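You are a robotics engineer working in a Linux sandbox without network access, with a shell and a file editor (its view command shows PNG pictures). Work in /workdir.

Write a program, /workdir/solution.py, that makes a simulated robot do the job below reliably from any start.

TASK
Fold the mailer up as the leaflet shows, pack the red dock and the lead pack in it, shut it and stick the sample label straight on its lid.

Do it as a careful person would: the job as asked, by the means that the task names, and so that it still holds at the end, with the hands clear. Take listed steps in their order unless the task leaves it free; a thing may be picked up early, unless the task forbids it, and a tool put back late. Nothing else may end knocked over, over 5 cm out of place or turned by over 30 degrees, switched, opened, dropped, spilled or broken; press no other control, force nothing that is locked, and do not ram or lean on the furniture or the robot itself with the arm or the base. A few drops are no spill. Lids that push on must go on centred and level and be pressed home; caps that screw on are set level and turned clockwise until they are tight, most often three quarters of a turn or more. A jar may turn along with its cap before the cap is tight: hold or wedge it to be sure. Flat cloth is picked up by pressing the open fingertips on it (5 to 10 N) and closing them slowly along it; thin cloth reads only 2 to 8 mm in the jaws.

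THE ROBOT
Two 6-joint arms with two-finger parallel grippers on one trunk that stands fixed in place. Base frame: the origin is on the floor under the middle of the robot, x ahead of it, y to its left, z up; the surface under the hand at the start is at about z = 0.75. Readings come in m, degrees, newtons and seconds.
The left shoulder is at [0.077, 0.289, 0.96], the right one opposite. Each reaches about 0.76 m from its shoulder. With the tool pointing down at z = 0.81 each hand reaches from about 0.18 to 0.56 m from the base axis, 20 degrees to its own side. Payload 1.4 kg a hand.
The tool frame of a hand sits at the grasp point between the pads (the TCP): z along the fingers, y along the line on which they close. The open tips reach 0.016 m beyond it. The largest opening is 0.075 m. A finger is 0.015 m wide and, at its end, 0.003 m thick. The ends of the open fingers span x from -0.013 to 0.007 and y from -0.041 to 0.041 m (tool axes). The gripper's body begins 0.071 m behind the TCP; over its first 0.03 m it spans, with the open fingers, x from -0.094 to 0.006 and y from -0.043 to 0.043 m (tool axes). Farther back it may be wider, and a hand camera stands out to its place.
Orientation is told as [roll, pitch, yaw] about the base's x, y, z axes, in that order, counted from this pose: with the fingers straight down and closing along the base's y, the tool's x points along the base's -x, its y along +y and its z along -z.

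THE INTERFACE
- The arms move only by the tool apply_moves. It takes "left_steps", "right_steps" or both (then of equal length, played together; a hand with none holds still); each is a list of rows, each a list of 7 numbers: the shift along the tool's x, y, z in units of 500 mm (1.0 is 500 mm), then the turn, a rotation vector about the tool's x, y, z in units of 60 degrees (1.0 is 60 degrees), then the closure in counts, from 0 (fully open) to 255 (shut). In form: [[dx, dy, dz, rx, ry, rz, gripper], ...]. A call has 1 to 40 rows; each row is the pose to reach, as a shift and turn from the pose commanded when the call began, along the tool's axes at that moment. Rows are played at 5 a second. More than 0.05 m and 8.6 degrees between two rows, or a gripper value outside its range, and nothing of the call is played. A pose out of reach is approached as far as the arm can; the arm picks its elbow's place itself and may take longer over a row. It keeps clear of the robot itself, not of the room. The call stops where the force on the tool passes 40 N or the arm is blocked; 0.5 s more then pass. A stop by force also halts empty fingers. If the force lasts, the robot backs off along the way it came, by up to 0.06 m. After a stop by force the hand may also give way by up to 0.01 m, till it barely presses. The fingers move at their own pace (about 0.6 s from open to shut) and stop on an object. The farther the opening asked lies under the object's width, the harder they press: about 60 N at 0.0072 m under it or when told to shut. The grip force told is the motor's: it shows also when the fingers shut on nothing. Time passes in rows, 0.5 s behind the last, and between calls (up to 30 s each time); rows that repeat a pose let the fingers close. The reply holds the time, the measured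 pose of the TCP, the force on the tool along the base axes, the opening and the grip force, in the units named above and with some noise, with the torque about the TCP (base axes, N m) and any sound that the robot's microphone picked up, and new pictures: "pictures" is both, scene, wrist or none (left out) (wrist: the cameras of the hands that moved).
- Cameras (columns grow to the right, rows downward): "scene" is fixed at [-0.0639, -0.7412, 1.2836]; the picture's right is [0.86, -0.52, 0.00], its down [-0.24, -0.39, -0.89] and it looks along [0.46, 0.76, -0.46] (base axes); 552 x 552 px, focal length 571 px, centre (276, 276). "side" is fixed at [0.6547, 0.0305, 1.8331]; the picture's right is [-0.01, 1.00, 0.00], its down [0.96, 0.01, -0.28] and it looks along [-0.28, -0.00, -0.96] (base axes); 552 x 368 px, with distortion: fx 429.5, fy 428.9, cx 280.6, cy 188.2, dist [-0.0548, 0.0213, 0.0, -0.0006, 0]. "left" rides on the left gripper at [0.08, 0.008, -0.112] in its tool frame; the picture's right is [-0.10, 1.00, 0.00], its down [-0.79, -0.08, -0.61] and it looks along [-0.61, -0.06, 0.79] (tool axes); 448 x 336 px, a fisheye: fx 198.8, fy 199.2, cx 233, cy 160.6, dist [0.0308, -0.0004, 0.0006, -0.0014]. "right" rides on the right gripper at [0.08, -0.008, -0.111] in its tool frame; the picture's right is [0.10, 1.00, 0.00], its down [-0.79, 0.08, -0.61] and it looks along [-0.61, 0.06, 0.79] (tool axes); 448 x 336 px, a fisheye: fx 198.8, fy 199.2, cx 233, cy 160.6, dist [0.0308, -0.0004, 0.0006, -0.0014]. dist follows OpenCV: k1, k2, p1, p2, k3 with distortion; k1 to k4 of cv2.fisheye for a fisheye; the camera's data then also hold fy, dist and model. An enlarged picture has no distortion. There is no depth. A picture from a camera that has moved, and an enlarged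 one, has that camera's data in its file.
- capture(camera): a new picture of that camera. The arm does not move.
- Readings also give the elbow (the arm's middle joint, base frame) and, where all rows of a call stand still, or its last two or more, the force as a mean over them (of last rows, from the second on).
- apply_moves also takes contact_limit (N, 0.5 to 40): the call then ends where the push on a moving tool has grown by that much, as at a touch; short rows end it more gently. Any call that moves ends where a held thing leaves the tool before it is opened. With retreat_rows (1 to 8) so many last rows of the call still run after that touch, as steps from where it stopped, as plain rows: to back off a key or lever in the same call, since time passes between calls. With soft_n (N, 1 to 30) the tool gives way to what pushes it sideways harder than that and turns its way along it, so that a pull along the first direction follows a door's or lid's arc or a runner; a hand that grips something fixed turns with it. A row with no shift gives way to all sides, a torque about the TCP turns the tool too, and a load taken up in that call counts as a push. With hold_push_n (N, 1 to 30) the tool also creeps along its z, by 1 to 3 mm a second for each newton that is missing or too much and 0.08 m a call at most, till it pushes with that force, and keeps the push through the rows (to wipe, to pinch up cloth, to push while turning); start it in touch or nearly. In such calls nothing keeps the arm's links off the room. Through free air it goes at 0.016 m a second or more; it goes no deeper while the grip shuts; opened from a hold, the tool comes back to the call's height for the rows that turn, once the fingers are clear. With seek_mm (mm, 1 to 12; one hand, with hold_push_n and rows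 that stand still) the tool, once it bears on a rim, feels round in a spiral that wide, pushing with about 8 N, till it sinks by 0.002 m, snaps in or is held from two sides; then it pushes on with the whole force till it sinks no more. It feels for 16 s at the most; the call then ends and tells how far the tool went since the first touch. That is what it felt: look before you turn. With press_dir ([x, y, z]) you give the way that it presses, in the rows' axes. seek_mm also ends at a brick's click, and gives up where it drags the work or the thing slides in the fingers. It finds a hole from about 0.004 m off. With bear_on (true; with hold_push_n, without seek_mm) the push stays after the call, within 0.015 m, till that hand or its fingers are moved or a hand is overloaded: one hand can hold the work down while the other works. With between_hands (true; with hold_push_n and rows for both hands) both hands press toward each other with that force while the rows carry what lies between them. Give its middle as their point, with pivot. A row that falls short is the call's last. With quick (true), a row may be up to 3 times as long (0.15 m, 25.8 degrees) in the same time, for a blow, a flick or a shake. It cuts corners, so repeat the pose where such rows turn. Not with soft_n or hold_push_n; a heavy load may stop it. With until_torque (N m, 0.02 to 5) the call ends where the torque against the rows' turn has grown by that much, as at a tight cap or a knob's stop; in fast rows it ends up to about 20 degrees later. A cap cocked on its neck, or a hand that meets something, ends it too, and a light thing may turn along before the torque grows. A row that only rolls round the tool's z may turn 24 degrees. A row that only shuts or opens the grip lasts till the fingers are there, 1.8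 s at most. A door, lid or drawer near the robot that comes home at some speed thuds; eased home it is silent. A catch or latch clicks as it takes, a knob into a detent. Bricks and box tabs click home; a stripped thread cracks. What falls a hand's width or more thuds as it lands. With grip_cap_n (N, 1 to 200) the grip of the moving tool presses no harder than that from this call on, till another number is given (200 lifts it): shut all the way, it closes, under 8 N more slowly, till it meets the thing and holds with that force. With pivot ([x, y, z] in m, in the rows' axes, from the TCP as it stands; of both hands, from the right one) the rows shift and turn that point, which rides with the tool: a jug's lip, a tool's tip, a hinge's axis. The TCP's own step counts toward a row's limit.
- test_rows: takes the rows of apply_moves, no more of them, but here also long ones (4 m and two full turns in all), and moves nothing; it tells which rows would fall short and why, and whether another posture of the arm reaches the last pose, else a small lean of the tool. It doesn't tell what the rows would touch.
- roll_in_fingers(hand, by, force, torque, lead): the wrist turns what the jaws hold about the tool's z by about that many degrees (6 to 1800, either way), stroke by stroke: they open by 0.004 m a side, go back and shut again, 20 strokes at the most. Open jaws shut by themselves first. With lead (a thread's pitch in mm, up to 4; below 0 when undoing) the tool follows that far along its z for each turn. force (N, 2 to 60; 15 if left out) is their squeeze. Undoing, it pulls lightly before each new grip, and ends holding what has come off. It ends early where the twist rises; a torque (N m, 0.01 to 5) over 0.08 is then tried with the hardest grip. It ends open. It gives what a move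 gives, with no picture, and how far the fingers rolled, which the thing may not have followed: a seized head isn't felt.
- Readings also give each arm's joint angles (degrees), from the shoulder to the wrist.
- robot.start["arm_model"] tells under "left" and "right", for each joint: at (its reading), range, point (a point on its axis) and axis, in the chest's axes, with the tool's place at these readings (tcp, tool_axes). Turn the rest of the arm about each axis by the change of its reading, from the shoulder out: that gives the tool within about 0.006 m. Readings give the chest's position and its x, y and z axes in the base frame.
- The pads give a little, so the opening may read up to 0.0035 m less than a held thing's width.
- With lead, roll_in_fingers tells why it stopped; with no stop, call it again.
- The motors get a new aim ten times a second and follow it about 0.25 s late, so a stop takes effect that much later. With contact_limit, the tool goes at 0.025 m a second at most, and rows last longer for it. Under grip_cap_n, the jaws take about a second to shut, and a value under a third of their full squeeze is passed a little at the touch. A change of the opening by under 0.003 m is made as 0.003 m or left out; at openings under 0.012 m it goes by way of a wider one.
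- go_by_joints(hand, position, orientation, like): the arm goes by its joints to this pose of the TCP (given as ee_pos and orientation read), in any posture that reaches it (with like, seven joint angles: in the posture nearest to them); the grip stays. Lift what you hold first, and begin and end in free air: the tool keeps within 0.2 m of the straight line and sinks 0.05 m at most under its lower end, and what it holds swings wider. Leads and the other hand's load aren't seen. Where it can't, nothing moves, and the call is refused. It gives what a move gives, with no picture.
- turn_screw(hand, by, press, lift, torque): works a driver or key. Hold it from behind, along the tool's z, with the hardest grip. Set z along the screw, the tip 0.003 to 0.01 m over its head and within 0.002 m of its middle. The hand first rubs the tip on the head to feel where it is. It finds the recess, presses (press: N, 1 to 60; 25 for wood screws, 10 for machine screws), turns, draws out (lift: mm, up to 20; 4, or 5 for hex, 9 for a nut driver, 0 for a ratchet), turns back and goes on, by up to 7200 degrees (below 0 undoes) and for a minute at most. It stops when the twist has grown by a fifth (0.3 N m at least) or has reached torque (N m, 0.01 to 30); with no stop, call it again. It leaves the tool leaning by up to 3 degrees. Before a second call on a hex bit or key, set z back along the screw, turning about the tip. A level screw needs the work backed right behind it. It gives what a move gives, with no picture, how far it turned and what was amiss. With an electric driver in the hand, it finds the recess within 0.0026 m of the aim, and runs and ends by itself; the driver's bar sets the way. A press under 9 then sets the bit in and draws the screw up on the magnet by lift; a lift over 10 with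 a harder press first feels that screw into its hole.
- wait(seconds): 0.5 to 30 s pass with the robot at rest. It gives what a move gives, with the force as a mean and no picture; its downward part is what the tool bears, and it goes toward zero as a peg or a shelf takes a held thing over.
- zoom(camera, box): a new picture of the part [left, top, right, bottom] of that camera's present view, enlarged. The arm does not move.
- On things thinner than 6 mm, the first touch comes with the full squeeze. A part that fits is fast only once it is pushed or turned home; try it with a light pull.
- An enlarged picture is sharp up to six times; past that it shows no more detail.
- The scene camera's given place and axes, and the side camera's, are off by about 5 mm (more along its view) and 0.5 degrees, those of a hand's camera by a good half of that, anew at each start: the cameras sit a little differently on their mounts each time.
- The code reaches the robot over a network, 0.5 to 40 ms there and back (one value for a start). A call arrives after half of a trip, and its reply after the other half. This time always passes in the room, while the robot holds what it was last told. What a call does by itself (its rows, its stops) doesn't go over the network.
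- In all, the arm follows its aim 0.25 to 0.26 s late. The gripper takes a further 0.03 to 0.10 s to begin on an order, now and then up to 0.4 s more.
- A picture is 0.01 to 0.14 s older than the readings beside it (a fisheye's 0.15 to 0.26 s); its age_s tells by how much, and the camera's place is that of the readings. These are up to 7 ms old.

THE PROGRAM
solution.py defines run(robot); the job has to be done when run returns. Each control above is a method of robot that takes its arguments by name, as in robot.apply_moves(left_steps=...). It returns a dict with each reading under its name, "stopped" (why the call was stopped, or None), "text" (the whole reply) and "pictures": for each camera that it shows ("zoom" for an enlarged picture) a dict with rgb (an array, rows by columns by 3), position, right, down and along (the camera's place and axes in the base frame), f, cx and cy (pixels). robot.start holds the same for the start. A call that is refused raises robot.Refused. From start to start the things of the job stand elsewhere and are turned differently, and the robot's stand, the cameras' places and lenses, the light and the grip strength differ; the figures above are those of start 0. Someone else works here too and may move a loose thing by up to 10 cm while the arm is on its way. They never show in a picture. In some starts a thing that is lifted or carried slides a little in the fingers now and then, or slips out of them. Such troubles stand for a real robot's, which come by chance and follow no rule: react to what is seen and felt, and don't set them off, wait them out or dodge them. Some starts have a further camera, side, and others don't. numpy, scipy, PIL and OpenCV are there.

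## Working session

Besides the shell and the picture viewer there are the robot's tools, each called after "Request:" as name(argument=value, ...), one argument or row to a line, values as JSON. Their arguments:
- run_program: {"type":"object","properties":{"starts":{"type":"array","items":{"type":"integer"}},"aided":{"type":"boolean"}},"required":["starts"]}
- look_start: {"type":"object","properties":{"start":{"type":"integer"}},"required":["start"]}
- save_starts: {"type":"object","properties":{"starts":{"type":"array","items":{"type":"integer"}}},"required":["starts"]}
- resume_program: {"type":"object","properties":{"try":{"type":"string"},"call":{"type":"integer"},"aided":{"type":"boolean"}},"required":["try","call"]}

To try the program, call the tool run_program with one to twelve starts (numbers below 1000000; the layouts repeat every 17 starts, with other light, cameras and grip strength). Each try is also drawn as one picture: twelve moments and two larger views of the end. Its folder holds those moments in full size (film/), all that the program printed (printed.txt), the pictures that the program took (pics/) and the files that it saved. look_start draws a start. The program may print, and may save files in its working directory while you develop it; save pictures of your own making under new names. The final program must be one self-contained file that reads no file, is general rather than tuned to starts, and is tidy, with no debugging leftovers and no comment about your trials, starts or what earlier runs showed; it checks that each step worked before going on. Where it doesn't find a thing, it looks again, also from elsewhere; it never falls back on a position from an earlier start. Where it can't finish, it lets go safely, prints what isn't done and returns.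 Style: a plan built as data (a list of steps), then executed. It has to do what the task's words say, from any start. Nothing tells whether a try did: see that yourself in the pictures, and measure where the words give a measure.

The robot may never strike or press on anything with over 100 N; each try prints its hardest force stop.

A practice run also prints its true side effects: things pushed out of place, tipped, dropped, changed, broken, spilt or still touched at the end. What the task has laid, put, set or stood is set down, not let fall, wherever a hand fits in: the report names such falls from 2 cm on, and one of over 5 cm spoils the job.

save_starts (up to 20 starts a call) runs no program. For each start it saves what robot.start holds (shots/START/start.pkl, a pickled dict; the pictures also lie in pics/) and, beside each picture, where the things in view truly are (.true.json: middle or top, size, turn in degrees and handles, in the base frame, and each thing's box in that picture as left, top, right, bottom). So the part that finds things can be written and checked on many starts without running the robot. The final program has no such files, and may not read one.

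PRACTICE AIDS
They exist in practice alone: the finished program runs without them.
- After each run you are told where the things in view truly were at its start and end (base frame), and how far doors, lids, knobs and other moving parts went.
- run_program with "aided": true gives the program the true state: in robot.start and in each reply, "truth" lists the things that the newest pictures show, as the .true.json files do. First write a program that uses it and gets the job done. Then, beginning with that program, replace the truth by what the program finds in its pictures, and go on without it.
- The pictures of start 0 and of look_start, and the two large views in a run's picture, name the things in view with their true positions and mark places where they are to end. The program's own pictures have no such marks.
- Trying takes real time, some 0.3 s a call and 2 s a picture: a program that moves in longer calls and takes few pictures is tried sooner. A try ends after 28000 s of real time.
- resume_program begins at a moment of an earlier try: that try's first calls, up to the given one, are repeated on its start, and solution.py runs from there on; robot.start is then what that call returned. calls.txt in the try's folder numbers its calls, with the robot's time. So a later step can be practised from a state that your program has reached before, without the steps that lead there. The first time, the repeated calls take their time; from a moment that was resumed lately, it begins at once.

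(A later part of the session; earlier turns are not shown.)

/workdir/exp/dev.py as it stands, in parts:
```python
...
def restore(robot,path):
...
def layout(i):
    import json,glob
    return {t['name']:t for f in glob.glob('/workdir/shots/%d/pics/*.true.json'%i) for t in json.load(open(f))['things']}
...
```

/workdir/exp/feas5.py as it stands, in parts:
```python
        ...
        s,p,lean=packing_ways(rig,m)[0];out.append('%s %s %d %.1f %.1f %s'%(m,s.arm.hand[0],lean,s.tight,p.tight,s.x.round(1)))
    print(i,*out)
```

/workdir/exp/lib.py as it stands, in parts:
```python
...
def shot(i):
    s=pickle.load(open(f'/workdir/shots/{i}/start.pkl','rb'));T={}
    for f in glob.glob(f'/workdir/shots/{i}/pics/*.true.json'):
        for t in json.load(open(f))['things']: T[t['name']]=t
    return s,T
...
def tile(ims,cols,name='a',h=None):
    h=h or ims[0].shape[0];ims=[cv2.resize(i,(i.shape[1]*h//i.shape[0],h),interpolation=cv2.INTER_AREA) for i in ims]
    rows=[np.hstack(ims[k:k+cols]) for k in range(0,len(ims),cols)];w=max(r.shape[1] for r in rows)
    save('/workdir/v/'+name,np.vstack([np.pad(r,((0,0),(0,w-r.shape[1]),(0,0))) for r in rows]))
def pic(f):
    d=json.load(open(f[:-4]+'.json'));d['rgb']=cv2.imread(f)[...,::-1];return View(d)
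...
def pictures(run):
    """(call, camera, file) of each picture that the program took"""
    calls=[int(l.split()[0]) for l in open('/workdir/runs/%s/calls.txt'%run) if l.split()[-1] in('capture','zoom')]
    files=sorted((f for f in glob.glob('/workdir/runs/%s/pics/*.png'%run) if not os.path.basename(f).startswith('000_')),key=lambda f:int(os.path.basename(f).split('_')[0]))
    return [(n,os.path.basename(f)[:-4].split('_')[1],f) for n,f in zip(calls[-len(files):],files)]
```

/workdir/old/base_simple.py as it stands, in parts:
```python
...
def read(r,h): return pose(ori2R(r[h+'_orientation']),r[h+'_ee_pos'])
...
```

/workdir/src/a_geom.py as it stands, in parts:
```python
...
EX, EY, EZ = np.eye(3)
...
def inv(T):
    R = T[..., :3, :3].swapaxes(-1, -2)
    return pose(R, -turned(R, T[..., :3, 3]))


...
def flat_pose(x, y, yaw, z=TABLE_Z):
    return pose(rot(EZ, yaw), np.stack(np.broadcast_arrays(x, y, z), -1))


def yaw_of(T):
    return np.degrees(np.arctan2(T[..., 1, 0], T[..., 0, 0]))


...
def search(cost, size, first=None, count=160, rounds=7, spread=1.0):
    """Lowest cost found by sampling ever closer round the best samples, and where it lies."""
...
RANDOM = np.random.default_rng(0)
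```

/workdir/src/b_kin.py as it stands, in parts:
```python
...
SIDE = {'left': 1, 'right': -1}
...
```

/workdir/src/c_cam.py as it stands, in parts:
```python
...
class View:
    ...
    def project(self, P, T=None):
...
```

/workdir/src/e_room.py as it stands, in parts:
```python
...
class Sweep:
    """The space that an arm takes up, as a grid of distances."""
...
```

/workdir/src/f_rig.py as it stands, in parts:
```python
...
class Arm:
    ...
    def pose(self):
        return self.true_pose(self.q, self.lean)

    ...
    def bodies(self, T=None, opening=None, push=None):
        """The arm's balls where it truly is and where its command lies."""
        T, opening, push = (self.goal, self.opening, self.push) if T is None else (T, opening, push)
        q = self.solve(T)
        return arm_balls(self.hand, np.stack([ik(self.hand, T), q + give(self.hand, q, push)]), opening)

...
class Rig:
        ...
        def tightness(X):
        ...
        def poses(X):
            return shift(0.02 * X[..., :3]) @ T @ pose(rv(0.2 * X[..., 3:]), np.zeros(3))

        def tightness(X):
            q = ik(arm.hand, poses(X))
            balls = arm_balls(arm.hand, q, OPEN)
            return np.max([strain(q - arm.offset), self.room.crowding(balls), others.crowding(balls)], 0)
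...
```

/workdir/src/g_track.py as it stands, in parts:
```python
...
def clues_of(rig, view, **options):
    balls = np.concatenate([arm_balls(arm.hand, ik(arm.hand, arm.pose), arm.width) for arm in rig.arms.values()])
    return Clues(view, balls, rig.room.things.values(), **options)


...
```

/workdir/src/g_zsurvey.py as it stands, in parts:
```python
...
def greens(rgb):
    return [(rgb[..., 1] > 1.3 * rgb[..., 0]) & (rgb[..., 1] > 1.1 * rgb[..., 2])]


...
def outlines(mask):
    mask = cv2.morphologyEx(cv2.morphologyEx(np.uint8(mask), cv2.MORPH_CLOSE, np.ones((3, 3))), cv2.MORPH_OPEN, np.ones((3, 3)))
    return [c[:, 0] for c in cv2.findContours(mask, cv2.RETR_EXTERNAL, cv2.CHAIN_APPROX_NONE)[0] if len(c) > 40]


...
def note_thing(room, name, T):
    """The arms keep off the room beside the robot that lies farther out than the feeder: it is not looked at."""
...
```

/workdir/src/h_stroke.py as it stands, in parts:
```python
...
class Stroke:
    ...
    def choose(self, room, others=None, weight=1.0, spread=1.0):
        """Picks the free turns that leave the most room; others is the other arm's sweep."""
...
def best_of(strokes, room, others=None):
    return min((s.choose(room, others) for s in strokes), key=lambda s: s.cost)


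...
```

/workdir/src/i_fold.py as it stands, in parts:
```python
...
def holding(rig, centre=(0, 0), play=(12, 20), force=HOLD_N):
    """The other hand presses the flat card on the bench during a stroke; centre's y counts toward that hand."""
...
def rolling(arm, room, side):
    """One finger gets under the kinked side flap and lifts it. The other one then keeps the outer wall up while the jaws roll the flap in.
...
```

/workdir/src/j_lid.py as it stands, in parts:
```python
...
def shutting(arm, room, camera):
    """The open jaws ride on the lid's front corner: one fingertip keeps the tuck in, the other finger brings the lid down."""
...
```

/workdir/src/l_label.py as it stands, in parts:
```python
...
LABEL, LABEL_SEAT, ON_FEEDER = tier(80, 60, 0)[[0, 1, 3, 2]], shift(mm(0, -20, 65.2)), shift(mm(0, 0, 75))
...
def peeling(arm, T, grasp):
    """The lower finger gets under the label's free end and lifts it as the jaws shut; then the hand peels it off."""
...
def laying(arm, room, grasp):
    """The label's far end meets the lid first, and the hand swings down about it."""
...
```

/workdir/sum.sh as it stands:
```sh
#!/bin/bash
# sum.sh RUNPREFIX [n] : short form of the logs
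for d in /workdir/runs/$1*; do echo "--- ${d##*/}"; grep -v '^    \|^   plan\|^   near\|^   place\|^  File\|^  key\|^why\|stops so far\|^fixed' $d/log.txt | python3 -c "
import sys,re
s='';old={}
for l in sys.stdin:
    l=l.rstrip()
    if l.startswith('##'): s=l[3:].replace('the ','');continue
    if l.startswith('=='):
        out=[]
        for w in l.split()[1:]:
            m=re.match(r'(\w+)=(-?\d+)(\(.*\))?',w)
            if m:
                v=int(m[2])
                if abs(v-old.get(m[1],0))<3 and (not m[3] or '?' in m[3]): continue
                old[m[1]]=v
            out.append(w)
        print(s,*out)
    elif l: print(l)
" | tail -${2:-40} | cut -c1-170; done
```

```bash
cd /workdir && grep -n "def search" -A22 src/a_geom.py; sed -n '/^FINGER/,$p' src/b_kin.py; cat > /tmp/t.py <<'EOF'
exec(open('/workdir/exp/lib.py').read())
log=lambda *a:None
class R: start=shot(3)[0];Refused=Exception
rig,_=restore(R,'081_start51@390');room=rig.room;room.things={}
for M in (room.M,flat_pose(.43,0,0),flat_pose(.43,.08,0),flat_pose(.43,-.06,0),flat_pose(.42,0,15),flat_pose(.44,0,-15)):
    room.M=M;st=rolling(rig.right,room,'right').choose(room);sw=Sweep(st.bodies())
    h=holding(rig,(-5,38),(20,12),16)(st);res=[]
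    for k in range(5):
        c,x=search(lambda X:(h.tightness(X,room,sw)**2).max(0)+0.001*(X**2).sum(1),5,RANDOM.standard_normal(5),count=150,rounds=8,spread=1.5);h.x=x
        T=inv(M)@h.poses()[3];res.append((round(float(h.tightness(x[None],room,sw).max()),2),(T[:3,3]*1e3).round(),T[:3,2].round(2),T[:3,0].round(2)))
    print(M[:2,3],yaw_of(M).round(),*sorted(res,key=lambda r:r[0])[0],[r[0] for r in res])
EOF
python3 /tmp/t.py
```

```text
118:def search(cost, size, first=None, count=160, rounds=7, spread=1.0):
119-    """Lowest cost found by sampling ever closer round the best samples, and where it lies."""
120-    best = np.zeros(size) if first is None else first
121-    X = best + spread * RANDOM.standard_normal((3 * count, size))
122-    for k in range(rounds):
123-        X[0] = best
124-        costs = cost(X)
125-        order = np.argsort(costs)
126-        best, lowest, parents = X[order[0]], costs[order[0]], X[order[:max(2, 14 - 2 * k)]]
127-        X = parents[RANDOM.integers(len(parents), size=count)]
128-        X = X + spread * 0.45 * 0.72 ** k * RANDOM.standard_normal(X.shape) * (RANDOM.random(X.shape) < 0.6)
129-    return lowest, best
130-
131-
132-RANDOM = np.random.default_rng(0)
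133-
FINGER = np.concatenate([beads((3, 1.3, -3), (2, 3, -28), (2.5, 4.5), 4), beads((-3, 1.3, -3), (-13, 3, -28), (2.5, 4.5), 4),
                         beads((-1, 5, -42), (-5, 10, -66), (7, 12), 3), beads((-23, 5, -42), (-62, 10, -68), (7, 12), 4),
                         beads((-82, 11, -83), (-8, 11, -83), 14, 4)])
HAND = np.concatenate([beads((-45, 0, -150), (-45, 0, -125), 34, 2), beads((84, 0, -135), (84, 0, -135), 21, 1),
                       beads((5, 0, -150), (52, 0, -141), 11, 3), beads((-85, 0, -115), (-85, 0, -115), 24, 1)]
                      + [beads((-76, y, -102), (-12, y, -102), 19, 3) for y in (-29, 0, 29)])
LINKS = {4: beads((20, 305, 1543), (20, 270, 1543), 38, 2), 3: beads((-20, 300, 1500), (-45, 300, 1543), 40, 2),
         2: beads((20, 300, 1469), (20, 300, 1224), 42, 7), 1: beads((80, 300, 1224), (80, 300, 1030), 48, 4)}
RADII = np.concatenate([FINGER, FINGER, HAND, *LINKS.values()])[:, 3]
FROM_TIP = np.r_[-FINGER[:, 2], -FINGER[:, 2], -HAND[:, 2], np.full(sum(map(len, LINKS.values())), 0.2)]


def arm_balls(hand, q, opening):
    """Centres of the arm's balls."""
    T = link_moves(hand, q)
    finger = FINGER[:, :3] + np.asarray(opening, float)[..., None, None] * EY / 2
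    tool = T[..., 5, :, :] @ CHAIN[hand][2]
    return np.concatenate([apply(tool, finger), apply(tool, finger * [1, -1, 1]), apply(tool, HAND[:, :3])]
                          + [apply(T[..., j, :, :], balls[:, :3] * [1, SIDE[hand], 1]) for j, balls in LINKS.items()], -2)


[0.394 0.005] -1.0 0.8 [-10.  19.   4.] [ 0.14 -0.44 -0.89] [-0.93  0.25 -0.27] [1.13, 0.96, 0.82, 0.8, 0.93]
[0.43 0.  ] 0.0 0.76 [-14.  21.   4.] [ 0.11 -0.41 -0.9 ] [-0.95  0.24 -0.23] [0.77, 0.87, 0.76, 0.8, 0.87]
[0.43 0.08] 0.0 0.72 [ 2. 20.  4.] [ 0.25 -0.4  -0.88] [-0.93  0.14 -0.33] [0.72, 1.0, 0.76, 0.75, 0.74]
[ 0.43 -0.06] 0.0 0.79 [-18.  21.   4.] [ 0.09 -0.41 -0.91] [-0.95  0.25 -0.2 ] [0.79, 0.98, 0.8, 0.85, 1.04]
[0.42 0.  ] 15.0 0.81 [-7. 25.  4.] [ 0.35 -0.31 -0.88] [-0.93 -0.23 -0.28] [0.94, 0.93, 0.81, 0.93, 0.92]
[0.44 0.  ] -15.0 0.8 [-29.  21.   3.] [ 0.16 -0.37 -0.91] [-0.99 -0.1  -0.13] [0.85, 0.87, 0.96, 0.8, 1.14]
```

```bash
cd /workdir && cat >> exp/lib.py <<'EOF'
def survey_clues(run):
    """the rig and the clues of the first survey"""
    A=pickle.load(open('/workdir/runs/%s/auto.pkl'%run,'rb'));last=min(n for n in A if pickle.loads(A[n])[4]['M'] is not None)
    end=min(n for n in A if pickle.loads(A[n])[4]['bench'] is not None);out=[]
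    class R: start=shot(3)[0];Refused=Exception
    for n,cam,f in pictures(run):
        if last<=n<end:
            rig,_=restore(R,'%s@%d'%(run,max(k for k in A if k<=n)));V=pic(f)
            if cam in SIDE: a=rig.arms[cam];V.T=a.pose@a.mount@inv(a.told)@V.told
            else: V.T=rig.fixed[cam].T
            out.append(clues_of(rig,V));out[-1].cam=cam
    return rig,out
EOF
grep "place" runs/081_start5[67]/log.txt | cut -c1-100; sed -n '/^class Clues/,/^def placed_edges/p' src/g_track.py | head -70; rm -f v/a.png; cat > /tmp/t.py <<'EOF'
exec(open('/workdir/exp/lib.py').read())
ims=[]
for run in ('081_start46','081_start48','081_start56'):
    rig,C=survey_clues(run)
    for c in C[:6]:
        if c.cam=='left': continue
        m=greens(c.view.smooth)[0];v,u=np.nonzero(cv2.morphologyEx(np.uint8(m),cv2.MORPH_OPEN,np.ones((3,3))));im=c.view.rgb.copy()
        for o in outlines(m&(c.maps[...,2]>0)): cv2.polylines(im,[o],True,(255,0,255),1)
        u,v=np.int32(c.view.project(np.array(layout(int(run[-2:])%17)['red dock']['centre'])))
        ims.append(cv2.getRectSubPix(im,(170,130),(float(u),float(v))))
tile(ims,4,h=200)
EOF
python3 /tmp/t.py
```

```text
runs/081_start56/log.txt:   place 5.9 12.1 0.03 [0.393 0.074] 11
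runs/081_start56/log.txt:   place 4.6 12.1 1.76 [0.367 0.079] 9
runs/081_start56/log.txt:   place 2.9 5.3 0.28 [0.382 0.066] 5
runs/081_start56/log.txt:   place 3.5 5.3 0.21 [0.378 0.066] 7
runs/081_start56/log.txt:   place 4.9 3.4 0.02 [0.391 0.067] 10
runs/081_start56/log.txt:   place 3.2 3.4 0.02 [0.379 0.07 ] 6
runs/081_start56/log.txt:   place 1.0 3.3 1.57 [ 0.415 -0.004] 0
runs/081_start57/log.txt:   place 8.5 21.2 4.02 [0.376 0.116] 5
runs/081_start57/log.txt:   place 11.3 21.2 2.43 [0.326 0.097] 6
runs/081_start57/log.txt:   place 6.1 6.2 0.02 [0.359 0.109] 3
runs/081_start57/log.txt:   place 20.1 6.2 0.03 [0.336 0.08 ] 7
runs/081_start57/log.txt:   place 8.3 6.1 2.32 [0.446 0.027] 14
class Clues:
    """What a picture shows of card, bench and edges, and what stands in its way."""

    def __init__(self, view, balls, things, slack=(0.003, 0.7)):
        self.view, self.slack, rgb = view, slack, view.smooth
        warm = warmth(rgb)
        shades = np.stack([np.log(rgb.sum(-1) + 40), 4 * warm], -1)
        gx, gy = (cv2.Sobel(shades, -1, *order, scale=1 / 8) for order in ((1, 0), (0, 1)))
        tensor = cv2.GaussianBlur(np.stack([(gx * gx - gy * gy).sum(-1), (2 * gx * gy).sum(-1)], -1), (0, 0), 0.8)
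        card = ramp(warm, 0.04, 0.09) * ramp(rgb[..., 1] / (rgb[..., 0] + 1), 0.5, 0.6) * (rgb[..., 0] > rgb[..., 1])
        clear = view.inside(np.stack(np.meshgrid(*map(np.arange, view.size)), -1), 4).astype(np.uint8)
        rings = np.array([[np.cos(a), np.sin(a)] for a in np.linspace(0, 2 * np.pi, 12, endpoint=False)])
        for centre, radius in zip(balls, np.resize(RADII, len(balls))):
            ray = centre - view.T[:3, 3]
            if norm(ray) > radius + 0.03 and unit(ray) @ view.T[:3, 2] > 0.2:
                ring = centre + (radius + 0.002) * rings @ pointing(ray, view.T[:3, 0])[:, :2].T
                cv2.fillConvexPoly(clear, np.clip(view.project(ring), -9999, 9999).astype(np.int32), 0)
        self.shades, self.things = shades, list(things)
        self.maps = np.dstack([card, is_bench(rgb), clear, tensor]).astype(np.float32)

    def at(self, uv):
        """Card, bench, not hidden, and the two parts of the edges' direction."""
        u, v = np.moveaxis(np.clip(np.round(uv), 0, self.view.size - 1).astype(int), -1, 0)
        return np.moveaxis(self.maps[v, u], -1, 0)

    def in_sight(self, P, poses):
        """Whether points, in batches with their panels' poses, are not hidden by the mailer or other things."""
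        eye, seen = self.view.T[:3, 3], np.ones(P.shape[:-1], bool)
        rays = (P - eye).astype(np.float32).swapaxes(-1, -2)
        for planes in [PANEL_SLABS[k] @ inv(poses[..., k, :, :]) for k in range(len(NAMES))] + self.things:
            rate = planes[..., :3].astype(np.float32) @ rays + np.float32(1e-9)
            t = -(planes @ np.r_[eye, 1])[..., None].astype(np.float32) / rate
            enter, leave = np.where(rate < 0, t, 0).max(-2), np.where(rate > 0, t, 1).min(-2)
            seen &= (enter > leave) | ((1 - enter) * norm(P - eye) < 0.003)
        return seen

    def across(self, P, along, out):
        """Pixels of edge points, and the picture's directions across those edges, outward."""
        uv = self.view.project(P)
        normal = unit((self.view.project(P + 0.001 * along) - uv)[..., ::-1] * [-1, 1] + 1e-9)
        return uv, normal * np.where(((self.view.project(P + 0.001 * out) - uv) * normal).sum(-1) < 0, -1, 1)[..., None]

    def support(self, edges, poses):
        """For each edge sample: above 0 where the picture shows it, below where it does not, 0 where it is hidden."""
        uv, normal = self.across(*edges)
        _, _, clear, a, b = self.at(uv)
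        strength = np.sqrt(np.maximum(a * (normal[..., 0] ** 2 - normal[..., 1] ** 2) + 2 * b * normal.prod(-1), 0))
        card, bench, *_ = self.at(self.view.project(edges[0] - 0.005 * edges[2]))
        shown = np.maximum(card, self.at(uv - 2 * normal)[0]) * ramp(strength, 0.012, 0.06) * (1.6 - 0.6 * self.at(uv + 3 * normal)[0])
        return (shown - 0.45 - bench) * clear * self.in_sight(edges[0], poses)

    def match(self, edges, poses, reach):
        """The edge samples that are seen within reach: their index, how far off (pixels), and how that changes as they move."""
        uv, normal = self.across(*edges)
        index = np.nonzero(self.at(uv)[2] * self.in_sight(edges[0], poses))[0]
        uv, normal, P, s = uv[index], normal[index], edges[0][index], np.arange(-reach - 3, reach + 3.1, 0.5)
        line = uv[:, None] + normal[:, None] * s[:, None]
        shades = np.stack([map_coordinates(self.shades[..., k], line.T[::-1], order=1, mode='nearest').T for k in range(2)], -1)
        card, _, clear, *_ = self.at(line)
        strength = norm(shades[:, 7:-5] - shades[:, 5:-7])
        peak = (strength > np.roll(strength, 1, 1)) & (strength >= np.roll(strength, -1, 1)) & (abs(s[6:-6]) < reach)
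        merit = peak * np.sqrt(ramp(strength, 0.025, 0.5)) * card[:, :-12] * (2 - card[:, 12:]) * clear[:, 12:] * np.exp(-(s[6:-6] / reach) ** 2)
        good = np.nonzero(merit.max(1, initial=0) > 0.1)[0]
        k, P, normal = merit[good].argmax(1), P[good], normal[good]
        a, b, c = (strength[good, k + j] for j in (-1, 0, 1))
        slope = np.stack([((self.view.project(P + 1e-4 * e) - uv[good]) * normal).sum(1) / 1e-4 for e in np.eye(3)], 1)
        rim = CARD / 2 * abs((slope * np.cross(edges[1], edges[2])[index[good]]).sum(1)) * (1 - card[good, k + 12])
        self.expected = len(index)
        return index[good], s[k + 6] + 0.25 * (a - c) / (a - 2 * b + c - 1e-9) - rim, slope
```

View /workdir/v/a.png

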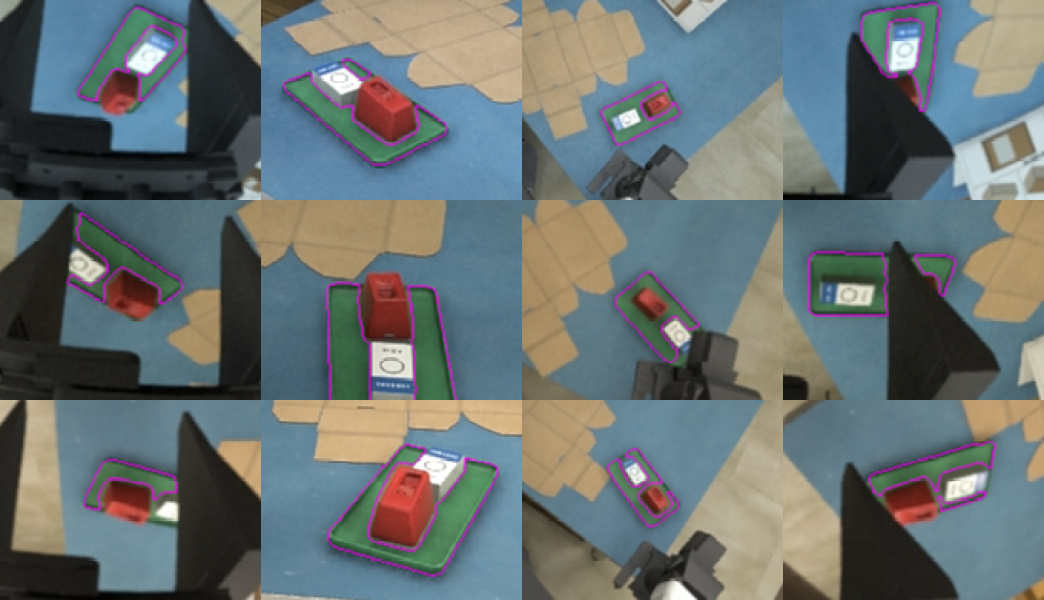

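```bash
cd /workdir && for s in 46 47 48 52 53 54 55; do awk '/## place the mailer/{n++} /## pack the pack/{n=0} n>=1' runs/081_start$s/log.txt | grep "place \|^==" | sed 's/^==.* M/-> M/; s/## place the mailer//' | tr '\n' ' ' | tr -s ' '; grep "^==" runs/081_start$s/log.txt | tail -1 | sed 's/^==.* M/ END/'; done; grep -m1 -A6 "^why" runs/081_start52/log.txt | cut -c1-140; sed -n '/^def placed_edges/,/^class Clues/p' src/g_track.py | head -20; grep -n "^EDGES\|^EDGE" src/g_track.py
```

```text
 place 2.1 44.0 0.0 [0.351 0.032] -3 -> M 351 32 -2 place 2.1 2.0 0.01 [0.348 0.017] -2 -> M 352 33 -2  END 370 164 -50
 place 4.2 4.2 0.0 [0.377 0.001] 0 -> M 370 -4 -1  END 368 -5 -1
 place 35.2 9.6 3.44 [0.45 0.012] -19 -> M 445 11 -19 place 25.9 18.2 0.86 [0.395 0.076] -22 -> M 399 74 -22  END 377 79 -28
 place 63.1 47.2 5.01 [ 0.514 -0.039] -22 -> M 508 -40 -22 place 108.7 20.6 1.46 [0.443 0.038] -18 -> M 508 -42 -23  END 525 -43 -25
 place 1.1 1.5 0.0 [ 0.375 -0. ] 0 -> M 397 -6 1  END 394 38 -25
 place 38.0 3.0 4.48 [0.401 0.047] -18 -> M 396 47 -17 place 18.2 8.8 1.3 [ 0.404 -0.001] -28 -> M 404 0 -27  END 406 -1 -27
 place 9.9 3.5 2.35 [0.398 0.065] -16 -> M 397 67 -16 place 9.1 7.1 0.29 [0.418 0.051] -17 -> M 396 68 -16  END 391 69 -21
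why left [-1.7]
  key 0 room 0.0  strain 0.7 [ 48.  42.  80.  23. 136. 112.] other 0.0
  key 1 room 0.0  strain 0.7 [ 48.  44.  82.  19. 136. 112.] other 0.0
  key 2 room 0.0  strain 0.7 [ 49.  42.  87.  16. 137. 113.] other 0.0
  key 3 room 0.0  strain 0.8 [ 49.  42.  91.  13. 137. 114.] other 0.0
  key 4 room 0.0  strain 0.8 [ 50.  42.  94.  10. 137. 114.] other 0.0
  key 5 room 0.0  strain 0.8 [ 50.  44.  96.   7. 137. 115.] other 0.0
def placed_edges(poses, chosen):
    """Points, directions and normals of the chosen edge samples."""
    T = poses[..., EDGE_PANEL[chosen], :, :]
    P, along, out = (turned(T[..., :3, :3], EDGES[chosen, k]) for k in range(3))
    return P + T[..., :3, 3], along, out


def slide_to_fit(clues, M, folds, spread):
    """The mailer's rough place: where the pictures show card on it and bench round it."""
    poses = all_poses(M, folds)
    P, _, out = placed_edges(poses, slice(None, None, 2))
    sets = []
    for points, sign in ((np.r_[P - 0.004 * out, P - 0.02 * out], 1), (np.r_[P + 0.004 * out, P + 0.02 * out], -1)):
        for c in clues:
            eye = c.view.T[:3, 3]
            sets.append((c, sign, apply(inv(M), points if sign > 0 else points[c.in_sight(eye + 3 * (points - eye), poses)])))

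    def placed(X):
        return M @ flat_pose(0.01 * X[..., 0], 0.01 * X[..., 1], 3 * X[..., 2], 0)

28:EDGE_PANEL, EDGE_CREASE, EDGES = edge_table()
```

```bash
cd /workdir && for s in 46 48 53 54 55; do ./sum.sh 081_start$s 80 | grep "^pack dock\|^stand\|^shut\|^stick\|^press\|TROUBLE\|!" | tail -8 | sed 's/ q0.*\(lid=[-0-9(?)]*\).* M/ \1 M/; s/ q0.* M/ M/' | tr '\n' ';'; echo; done; awk '/## stand the lid/{n++} /## stick/{n=0} n>=1' runs/081_start46/log.txt | cut -c1-110 | head -50
```

```text
TROUBLE the dock is not where it was;pack dock @509 t882 M 351 32 -2;pack dock @532 t913 M 353 32 -2;stand lid up @550 t944 lid=8 M 350 32 -2;shut lid @571 t976 lid=79(92?) M 356 34 -3;shut lid @588 t1004 lid=91 M 366 32 -3;stick label on @619 t1054 lid=75 M 373 169 -50;press label down @637 t1112 lid=90 M 370 164 -50;
TROUBLE the dock is not where it was;pack dock @585 t975 M 398 73 -22;pack dock @608 t1009 M 400 71 -22;stand lid up @626 t1041 lid=10 M 387 72 -30;shut lid @647 t1071 lid=89 M 381 74 -25;stick label on @677 t1116 lid=82(92?) M 382 73 -24;press label down @695 t1171 M 378 76 -27;press label down @713 t1226 lid=90 M 377 79 -28;
TROUBLE the right hand lost its way;   ! 341 heard: click;   ! 424 heard: click;pack dock @582 t973 M 396 -7 1;stand lid up @601 t1005 lid=8 M 398 -6 1;shut lid @621 t1036 lid=88(92?) M 400 -6 -4;stick label on @650 t1083 lid=72 M 394 36 -25;press label down @668 t1138 lid=90 M 394 38 -25;
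   ! 366 heard: click;TROUBLE the dock is not where it was;pack dock @512 t937 M 403 -1 -27;pack dock @535 t972 M 404 -1 -27;stand lid up @556 t1006 lid=8 M 405 2 -27;shut lid @578 t1039 lid=90 M 406 -4 -28;stick label on @610 t1088 M 405 -3 -28;press label down @626 t1142 M 406 -1 -27;
   ! 314 heard: click;   ! 390 heard: click;pack dock @548 t972 M 397 68 -16;stand lid up @566 t1004 lid=9 M 397 67 -16;shut lid @586 t1033 lid=90 M 393 67 -20;stick label on @617 t1080 lid=83(92?) M 396 64 -20;press label down @633 t1134 lid=90 M 391 69 -21;
## stand the lid up
   plan right 0 0.14 [ 2.  -0.3 -0.1  1.6  0.7  1.1] 0.01 [ 0.   0.3 -0.6]
   near 0.66 [ 3.2 -2.7 -0.6] [0.3 0.8 0.5]
     3 @539 [2. 0. 3.] [0.] -34 [-39] 90/90 w 0 0
     4 @540 [ 4. -1.  4.] [0.1] -14 [-20] 90/90 w 0 0
     5 @541 [ 2. -1.  5.] [-0.3] 3 [-2] 90/90 w 0 0
     6 @542 [ 1. -1.  3.] [-0.5] 21 [17] 90/90 w 0 0
     7 @543 [ 0. -0.  3.] [-0.9] 38 [36] 90/90 w 0 0
== @550 t944 q0.71/1 back=90 BEL=90 BER=90 front=90 FEL=90 FER=90 IL=90(84) IR=90(87) lid=8 OL=90 OR=90 TL=90(
## shut the lid
   plan left 0.06 [-1.1  0. ]
   near 0.48 [ 0.2 -2.6  2.9] [0.9 1.  1.3]
     2 @555 [ 4. -3. -3.] [0. 0.] 11/114 [8, 116] 90/90 w 55 55
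     3 @556 [ 4. -2.  2.] [ 0.6 -1.2] 23/114 [11, 116] 90/90 w 32 34
     4 @557 [ 1. -2.  0.] [ 1.  -0.6] 32/114 [24, 117] 90/90 w 34 34
     5 @558 [ 1. -0. -1.] [ 1.  -0.6] 46/114 [38, 119] 90/90 w 34 35
     6 @559 [-1.  1. -0.] [ 1.3 -1.1] 60/112 [50, 120] 90/90 w 36 36
     7 @560 [-2.  3. -3.] [ 1.1 -0.9] 66/110 [59, 118] 90/90 w 40 39
     8 @561 [-6. -1. -1.] [] 68/106 [64, 108] 90/91 w 58 58
     9 @562 [-5. -1.  1.] [] 78/100 [72, 103] 90/91 w 75 75
     10 @563 [-4. -1.  1.] [] 88/92 [82, 96] 89/91 w 75 75
     11 @564 [-7. -1. -3.] [] 91/88 [90, 90] 89/91 w 75 75
     12 @565 [-7. -2. -2.] [] 92/88 [90, 90] 89/91 w 75 75
== @571 t976 q0.81/1 back=90 BEL=90 BER=90 front=90 FEL=90 FER=90 IL=90(84) IR=90(87) lid=79(92?) OL=90 OR=90 
## shut the lid
   plan left 0.0 [0. 0.]
   near 0.69 [-2.7 -0.1  1.2] [ 0.8  2.4 -0.6]
     2 @576 [ 4. -2. -0.] [0. 0.] 83/96 [79, 116] 90/90 w 56 55
     3 @577 [ 4. -2. -1.] [ 1.2 -1.1] 86/94 [82, 116] 91/90 w 60 60
     4 @578 [ 3. -2.  6.] [] 81/98 [64, 108] 91/90 w 57 58
     5 @579 [ 2. -2.  5.] [] 81/98 [72, 103] 91/90 w 75 75
     6 @580 [ 2. -0.  3.] [] 87/92 [82, 96] 90/90 w 75 75
     7 @581 [-1.  1.  1.] [] 92/88 [90, 90] 90/90 w 75 75
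     8 @582 [-1. -0.  2.] [] 92/88 [90, 90] 90/90 w 75 75
== @588 t1004 q0.81/1 back=90 BEL=90 BER=90 front=90 FEL=90 FER=90 IL=90(84) IR=90(87) lid=91 OL=90 OR=90 TL=9
   find dock 3.8
```

```bash
cd /workdir && sed -n 1,28p src/g_track.py | grep -n "edge_samples"; cat > /tmp/t.py <<'EOF'
exec(open('/workdir/exp/lib.py').read())
log=lambda *a:None
class R: start=shot(3)[0];Refused=Exception
rig,_=restore(R,'081_start46@550');room=rig.room;room.things={}
for a in rig.arms.values(): a.offset*=0
def show(name,f):
    print(name)
    for yaw in (-45,-30,-15,0):
        print('  yaw%4d'%yaw,end=': ')
        for x in (.36,.40,.44,.48):
            row=[]
            for y in (-.06,0,.06,.12,.18,.24):
                room.M=flat_pose(x,y,yaw);row.append(min(9,int(10*f())))
            print(int(x*1e3),''.join(map(str,row)),end='  ')
        print()
show('shut',lambda:best_of([shutting(arm,room,c) for arm in rig.arms.values() for c in(EY,-EY)],room).tight)
for g in((-1,30),(-1,0),(-1,-30),(1,0)): show('lay %s'%(g,),lambda:laying(rig.left,room,g).choose(room).tight)
room.M=None
for i in range(17):
    t=layout(i)['sample label'];T=flat_pose(*t['centre'][:2],t['yaw']+90);room.things={};note_thing(room,'label',T)
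    print(i,*['%d'%min(9,10*peeling(rig.left,T@ON_FEEDER,(c,t)).choose(room).tight)+' '*(t==30) for c in(1,-1) for t in(-30,-15,0,15,30)],sep='',end='| ')
EOF
sed -i 's/print(i,\*/print("%d:"%i,*/' /tmp/t.py; time python3 /tmp/t.py
```

```text
19:        for sample in edge_samples(outline, 0.007):
shut
  yaw -45: 360 001000  400 000000  440 000100  480 000410  
  yaw -30: 360 000000  400 000300  440 000610  480 009933  
  yaw -15: 360 000000  400 001110  440 001551  480 129995  
  yaw   0: 360 000000  400 000000  440 121202  480 797247  
lay (-1, 30)
  yaw -45: 360 999999  400 000001  440 000000  480 000000  
  yaw -30: 360 999635  400 997001  440 971000  480 720000  
  yaw -15: 360 999994  400 999990  440 999940  480 999900  
  yaw   0: 360 999999  400 999999  440 999999  480 999999  
lay (-1, 0)
  yaw -45: 360 111111  400 000000  440 000000  480 000000  
  yaw -30: 360 400000  400 000000  440 000000  480 000000  
  yaw -15: 360 999111  400 994000  440 961000  480 730000  
  yaw   0: 360 999992  400 999950  440 999920  480 999600  
lay (-1, -30)
  yaw -45: 360 111111  400 111111  440 111111  480 111111  
  yaw -30: 360 111111  400 111111  440 111111  480 111111  
  yaw -15: 360 521111  400 311111  440 111111  480 111111  
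  yaw   0: 360 998220  400 995111  440 973111  480 852111  
lay (1, 0)
  yaw -45: 360 333339  400 000069  440 000089  480 000089  
  yaw -30: 360 333332  400 000000  440 000000  480 000001  
  yaw -15: 360 000000  400 000000  440 000000  480 000000  
  yaw   0: 360 000000  400 000000  440 000000  480 000000  
0:90000 90079 | 1:99999 99991 | 2:30000 94000 | 3:99999 99900 | 4:99999 99999 | 5:99992 99999 | 6:99999 99913 | 7:00000 20019 | 8:93000 99100 | 9:40000 90099 | 10:99999 99999 | 11:00000 90299 | 12:99500 99000 | 13:99920 99999 | 14:99993 99900 | 15:99300 99900 | 16:99999 05999 | 
real	2m26.303s
user	2m21.537s
sys	0m0.230s
```

```bash
cd /workdir && ls && wc -l src/*.py exp/dev.py && cat mk.sh dr.sh sum.sh ed.py
```

```text
__pycache__
dr.sh
dry.py
ed.py
exp
film.py
last.sh
mk.sh
mont.py
old
pics
rolls.py
runs
shots
solution.py
src
start0
sum.sh
v
   133 src/a_geom.py
   107 src/b_kin.py
    74 src/c_cam.py
   138 src/d_blank.py
    90 src/e_room.py
   279 src/f_rig.py
   106 src/g_acalib.py
   301 src/g_track.py
   170 src/g_zsurvey.py
   184 src/h_stroke.py
   457 src/i_fold.py
   100 src/j_lid.py
   152 src/k_pack.py
   141 src/l_label.py
    91 src/p_plan.py
   129 exp/dev.py
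  2652 total
#!/bin/bash
# ./mk.sh exp/x.py [RUN@call] : library + dev helpers + experiment
cd /workdir; cat src/[a-x]_*.py exp/dev.py $1 > solution.py; echo "RESUME='$2'" >> solution.py; python3 -m py_compile solution.py
#!/bin/bash
# dr.sh exp ck : build and dry-run
./mk.sh $1 $2; rm -f /tmp/dry/log.txt; python3 dry.py $2; grep -v '^     \|offset' /tmp/dry/log.txt | tail -${3:-12} | cut -c1-150
#!/bin/bash
# sum.sh RUNPREFIX [n] : short form of the logs
for d in /workdir/runs/$1*; do echo "--- ${d##*/}"; grep -v '^    \|^   plan\|^   near\|^   place\|^  File\|^  key\|^why\|stops so far\|^fixed' $d/log.txt | python3 -c "
import sys,re
s='';old={}
for l in sys.stdin:
    l=l.rstrip()
    if l.startswith('##'): s=l[3:].replace('the ','');continue
    if l.startswith('=='):
        out=[]
        for w in l.split()[1:]:
            m=re.match(r'(\w+)=(-?\d+)(\(.*\))?',w)
            if m:
                v=int(m[2])
                if abs(v-old.get(m[1],0))<3 and (not m[3] or '?' in m[3]): continue
                old[m[1]]=v
            out.append(w)
        print(s,*out)
    elif l: print(l)
" | tail -${2:-40} | cut -c1-170; done
def sub(f,*pairs):
    s=open(f).read()
    for a,b in pairs:
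        assert a in s,(f,a)
        s=s.replace(a,b)
    open(f,'w').write(s)
def block(f,first,nxt,new):
    s=open(f).read();a=s.index(first);b=s.index(nxt,a+1) if nxt else len(s)
    open(f,'w').write(s[:a]+new+s[b:])
```

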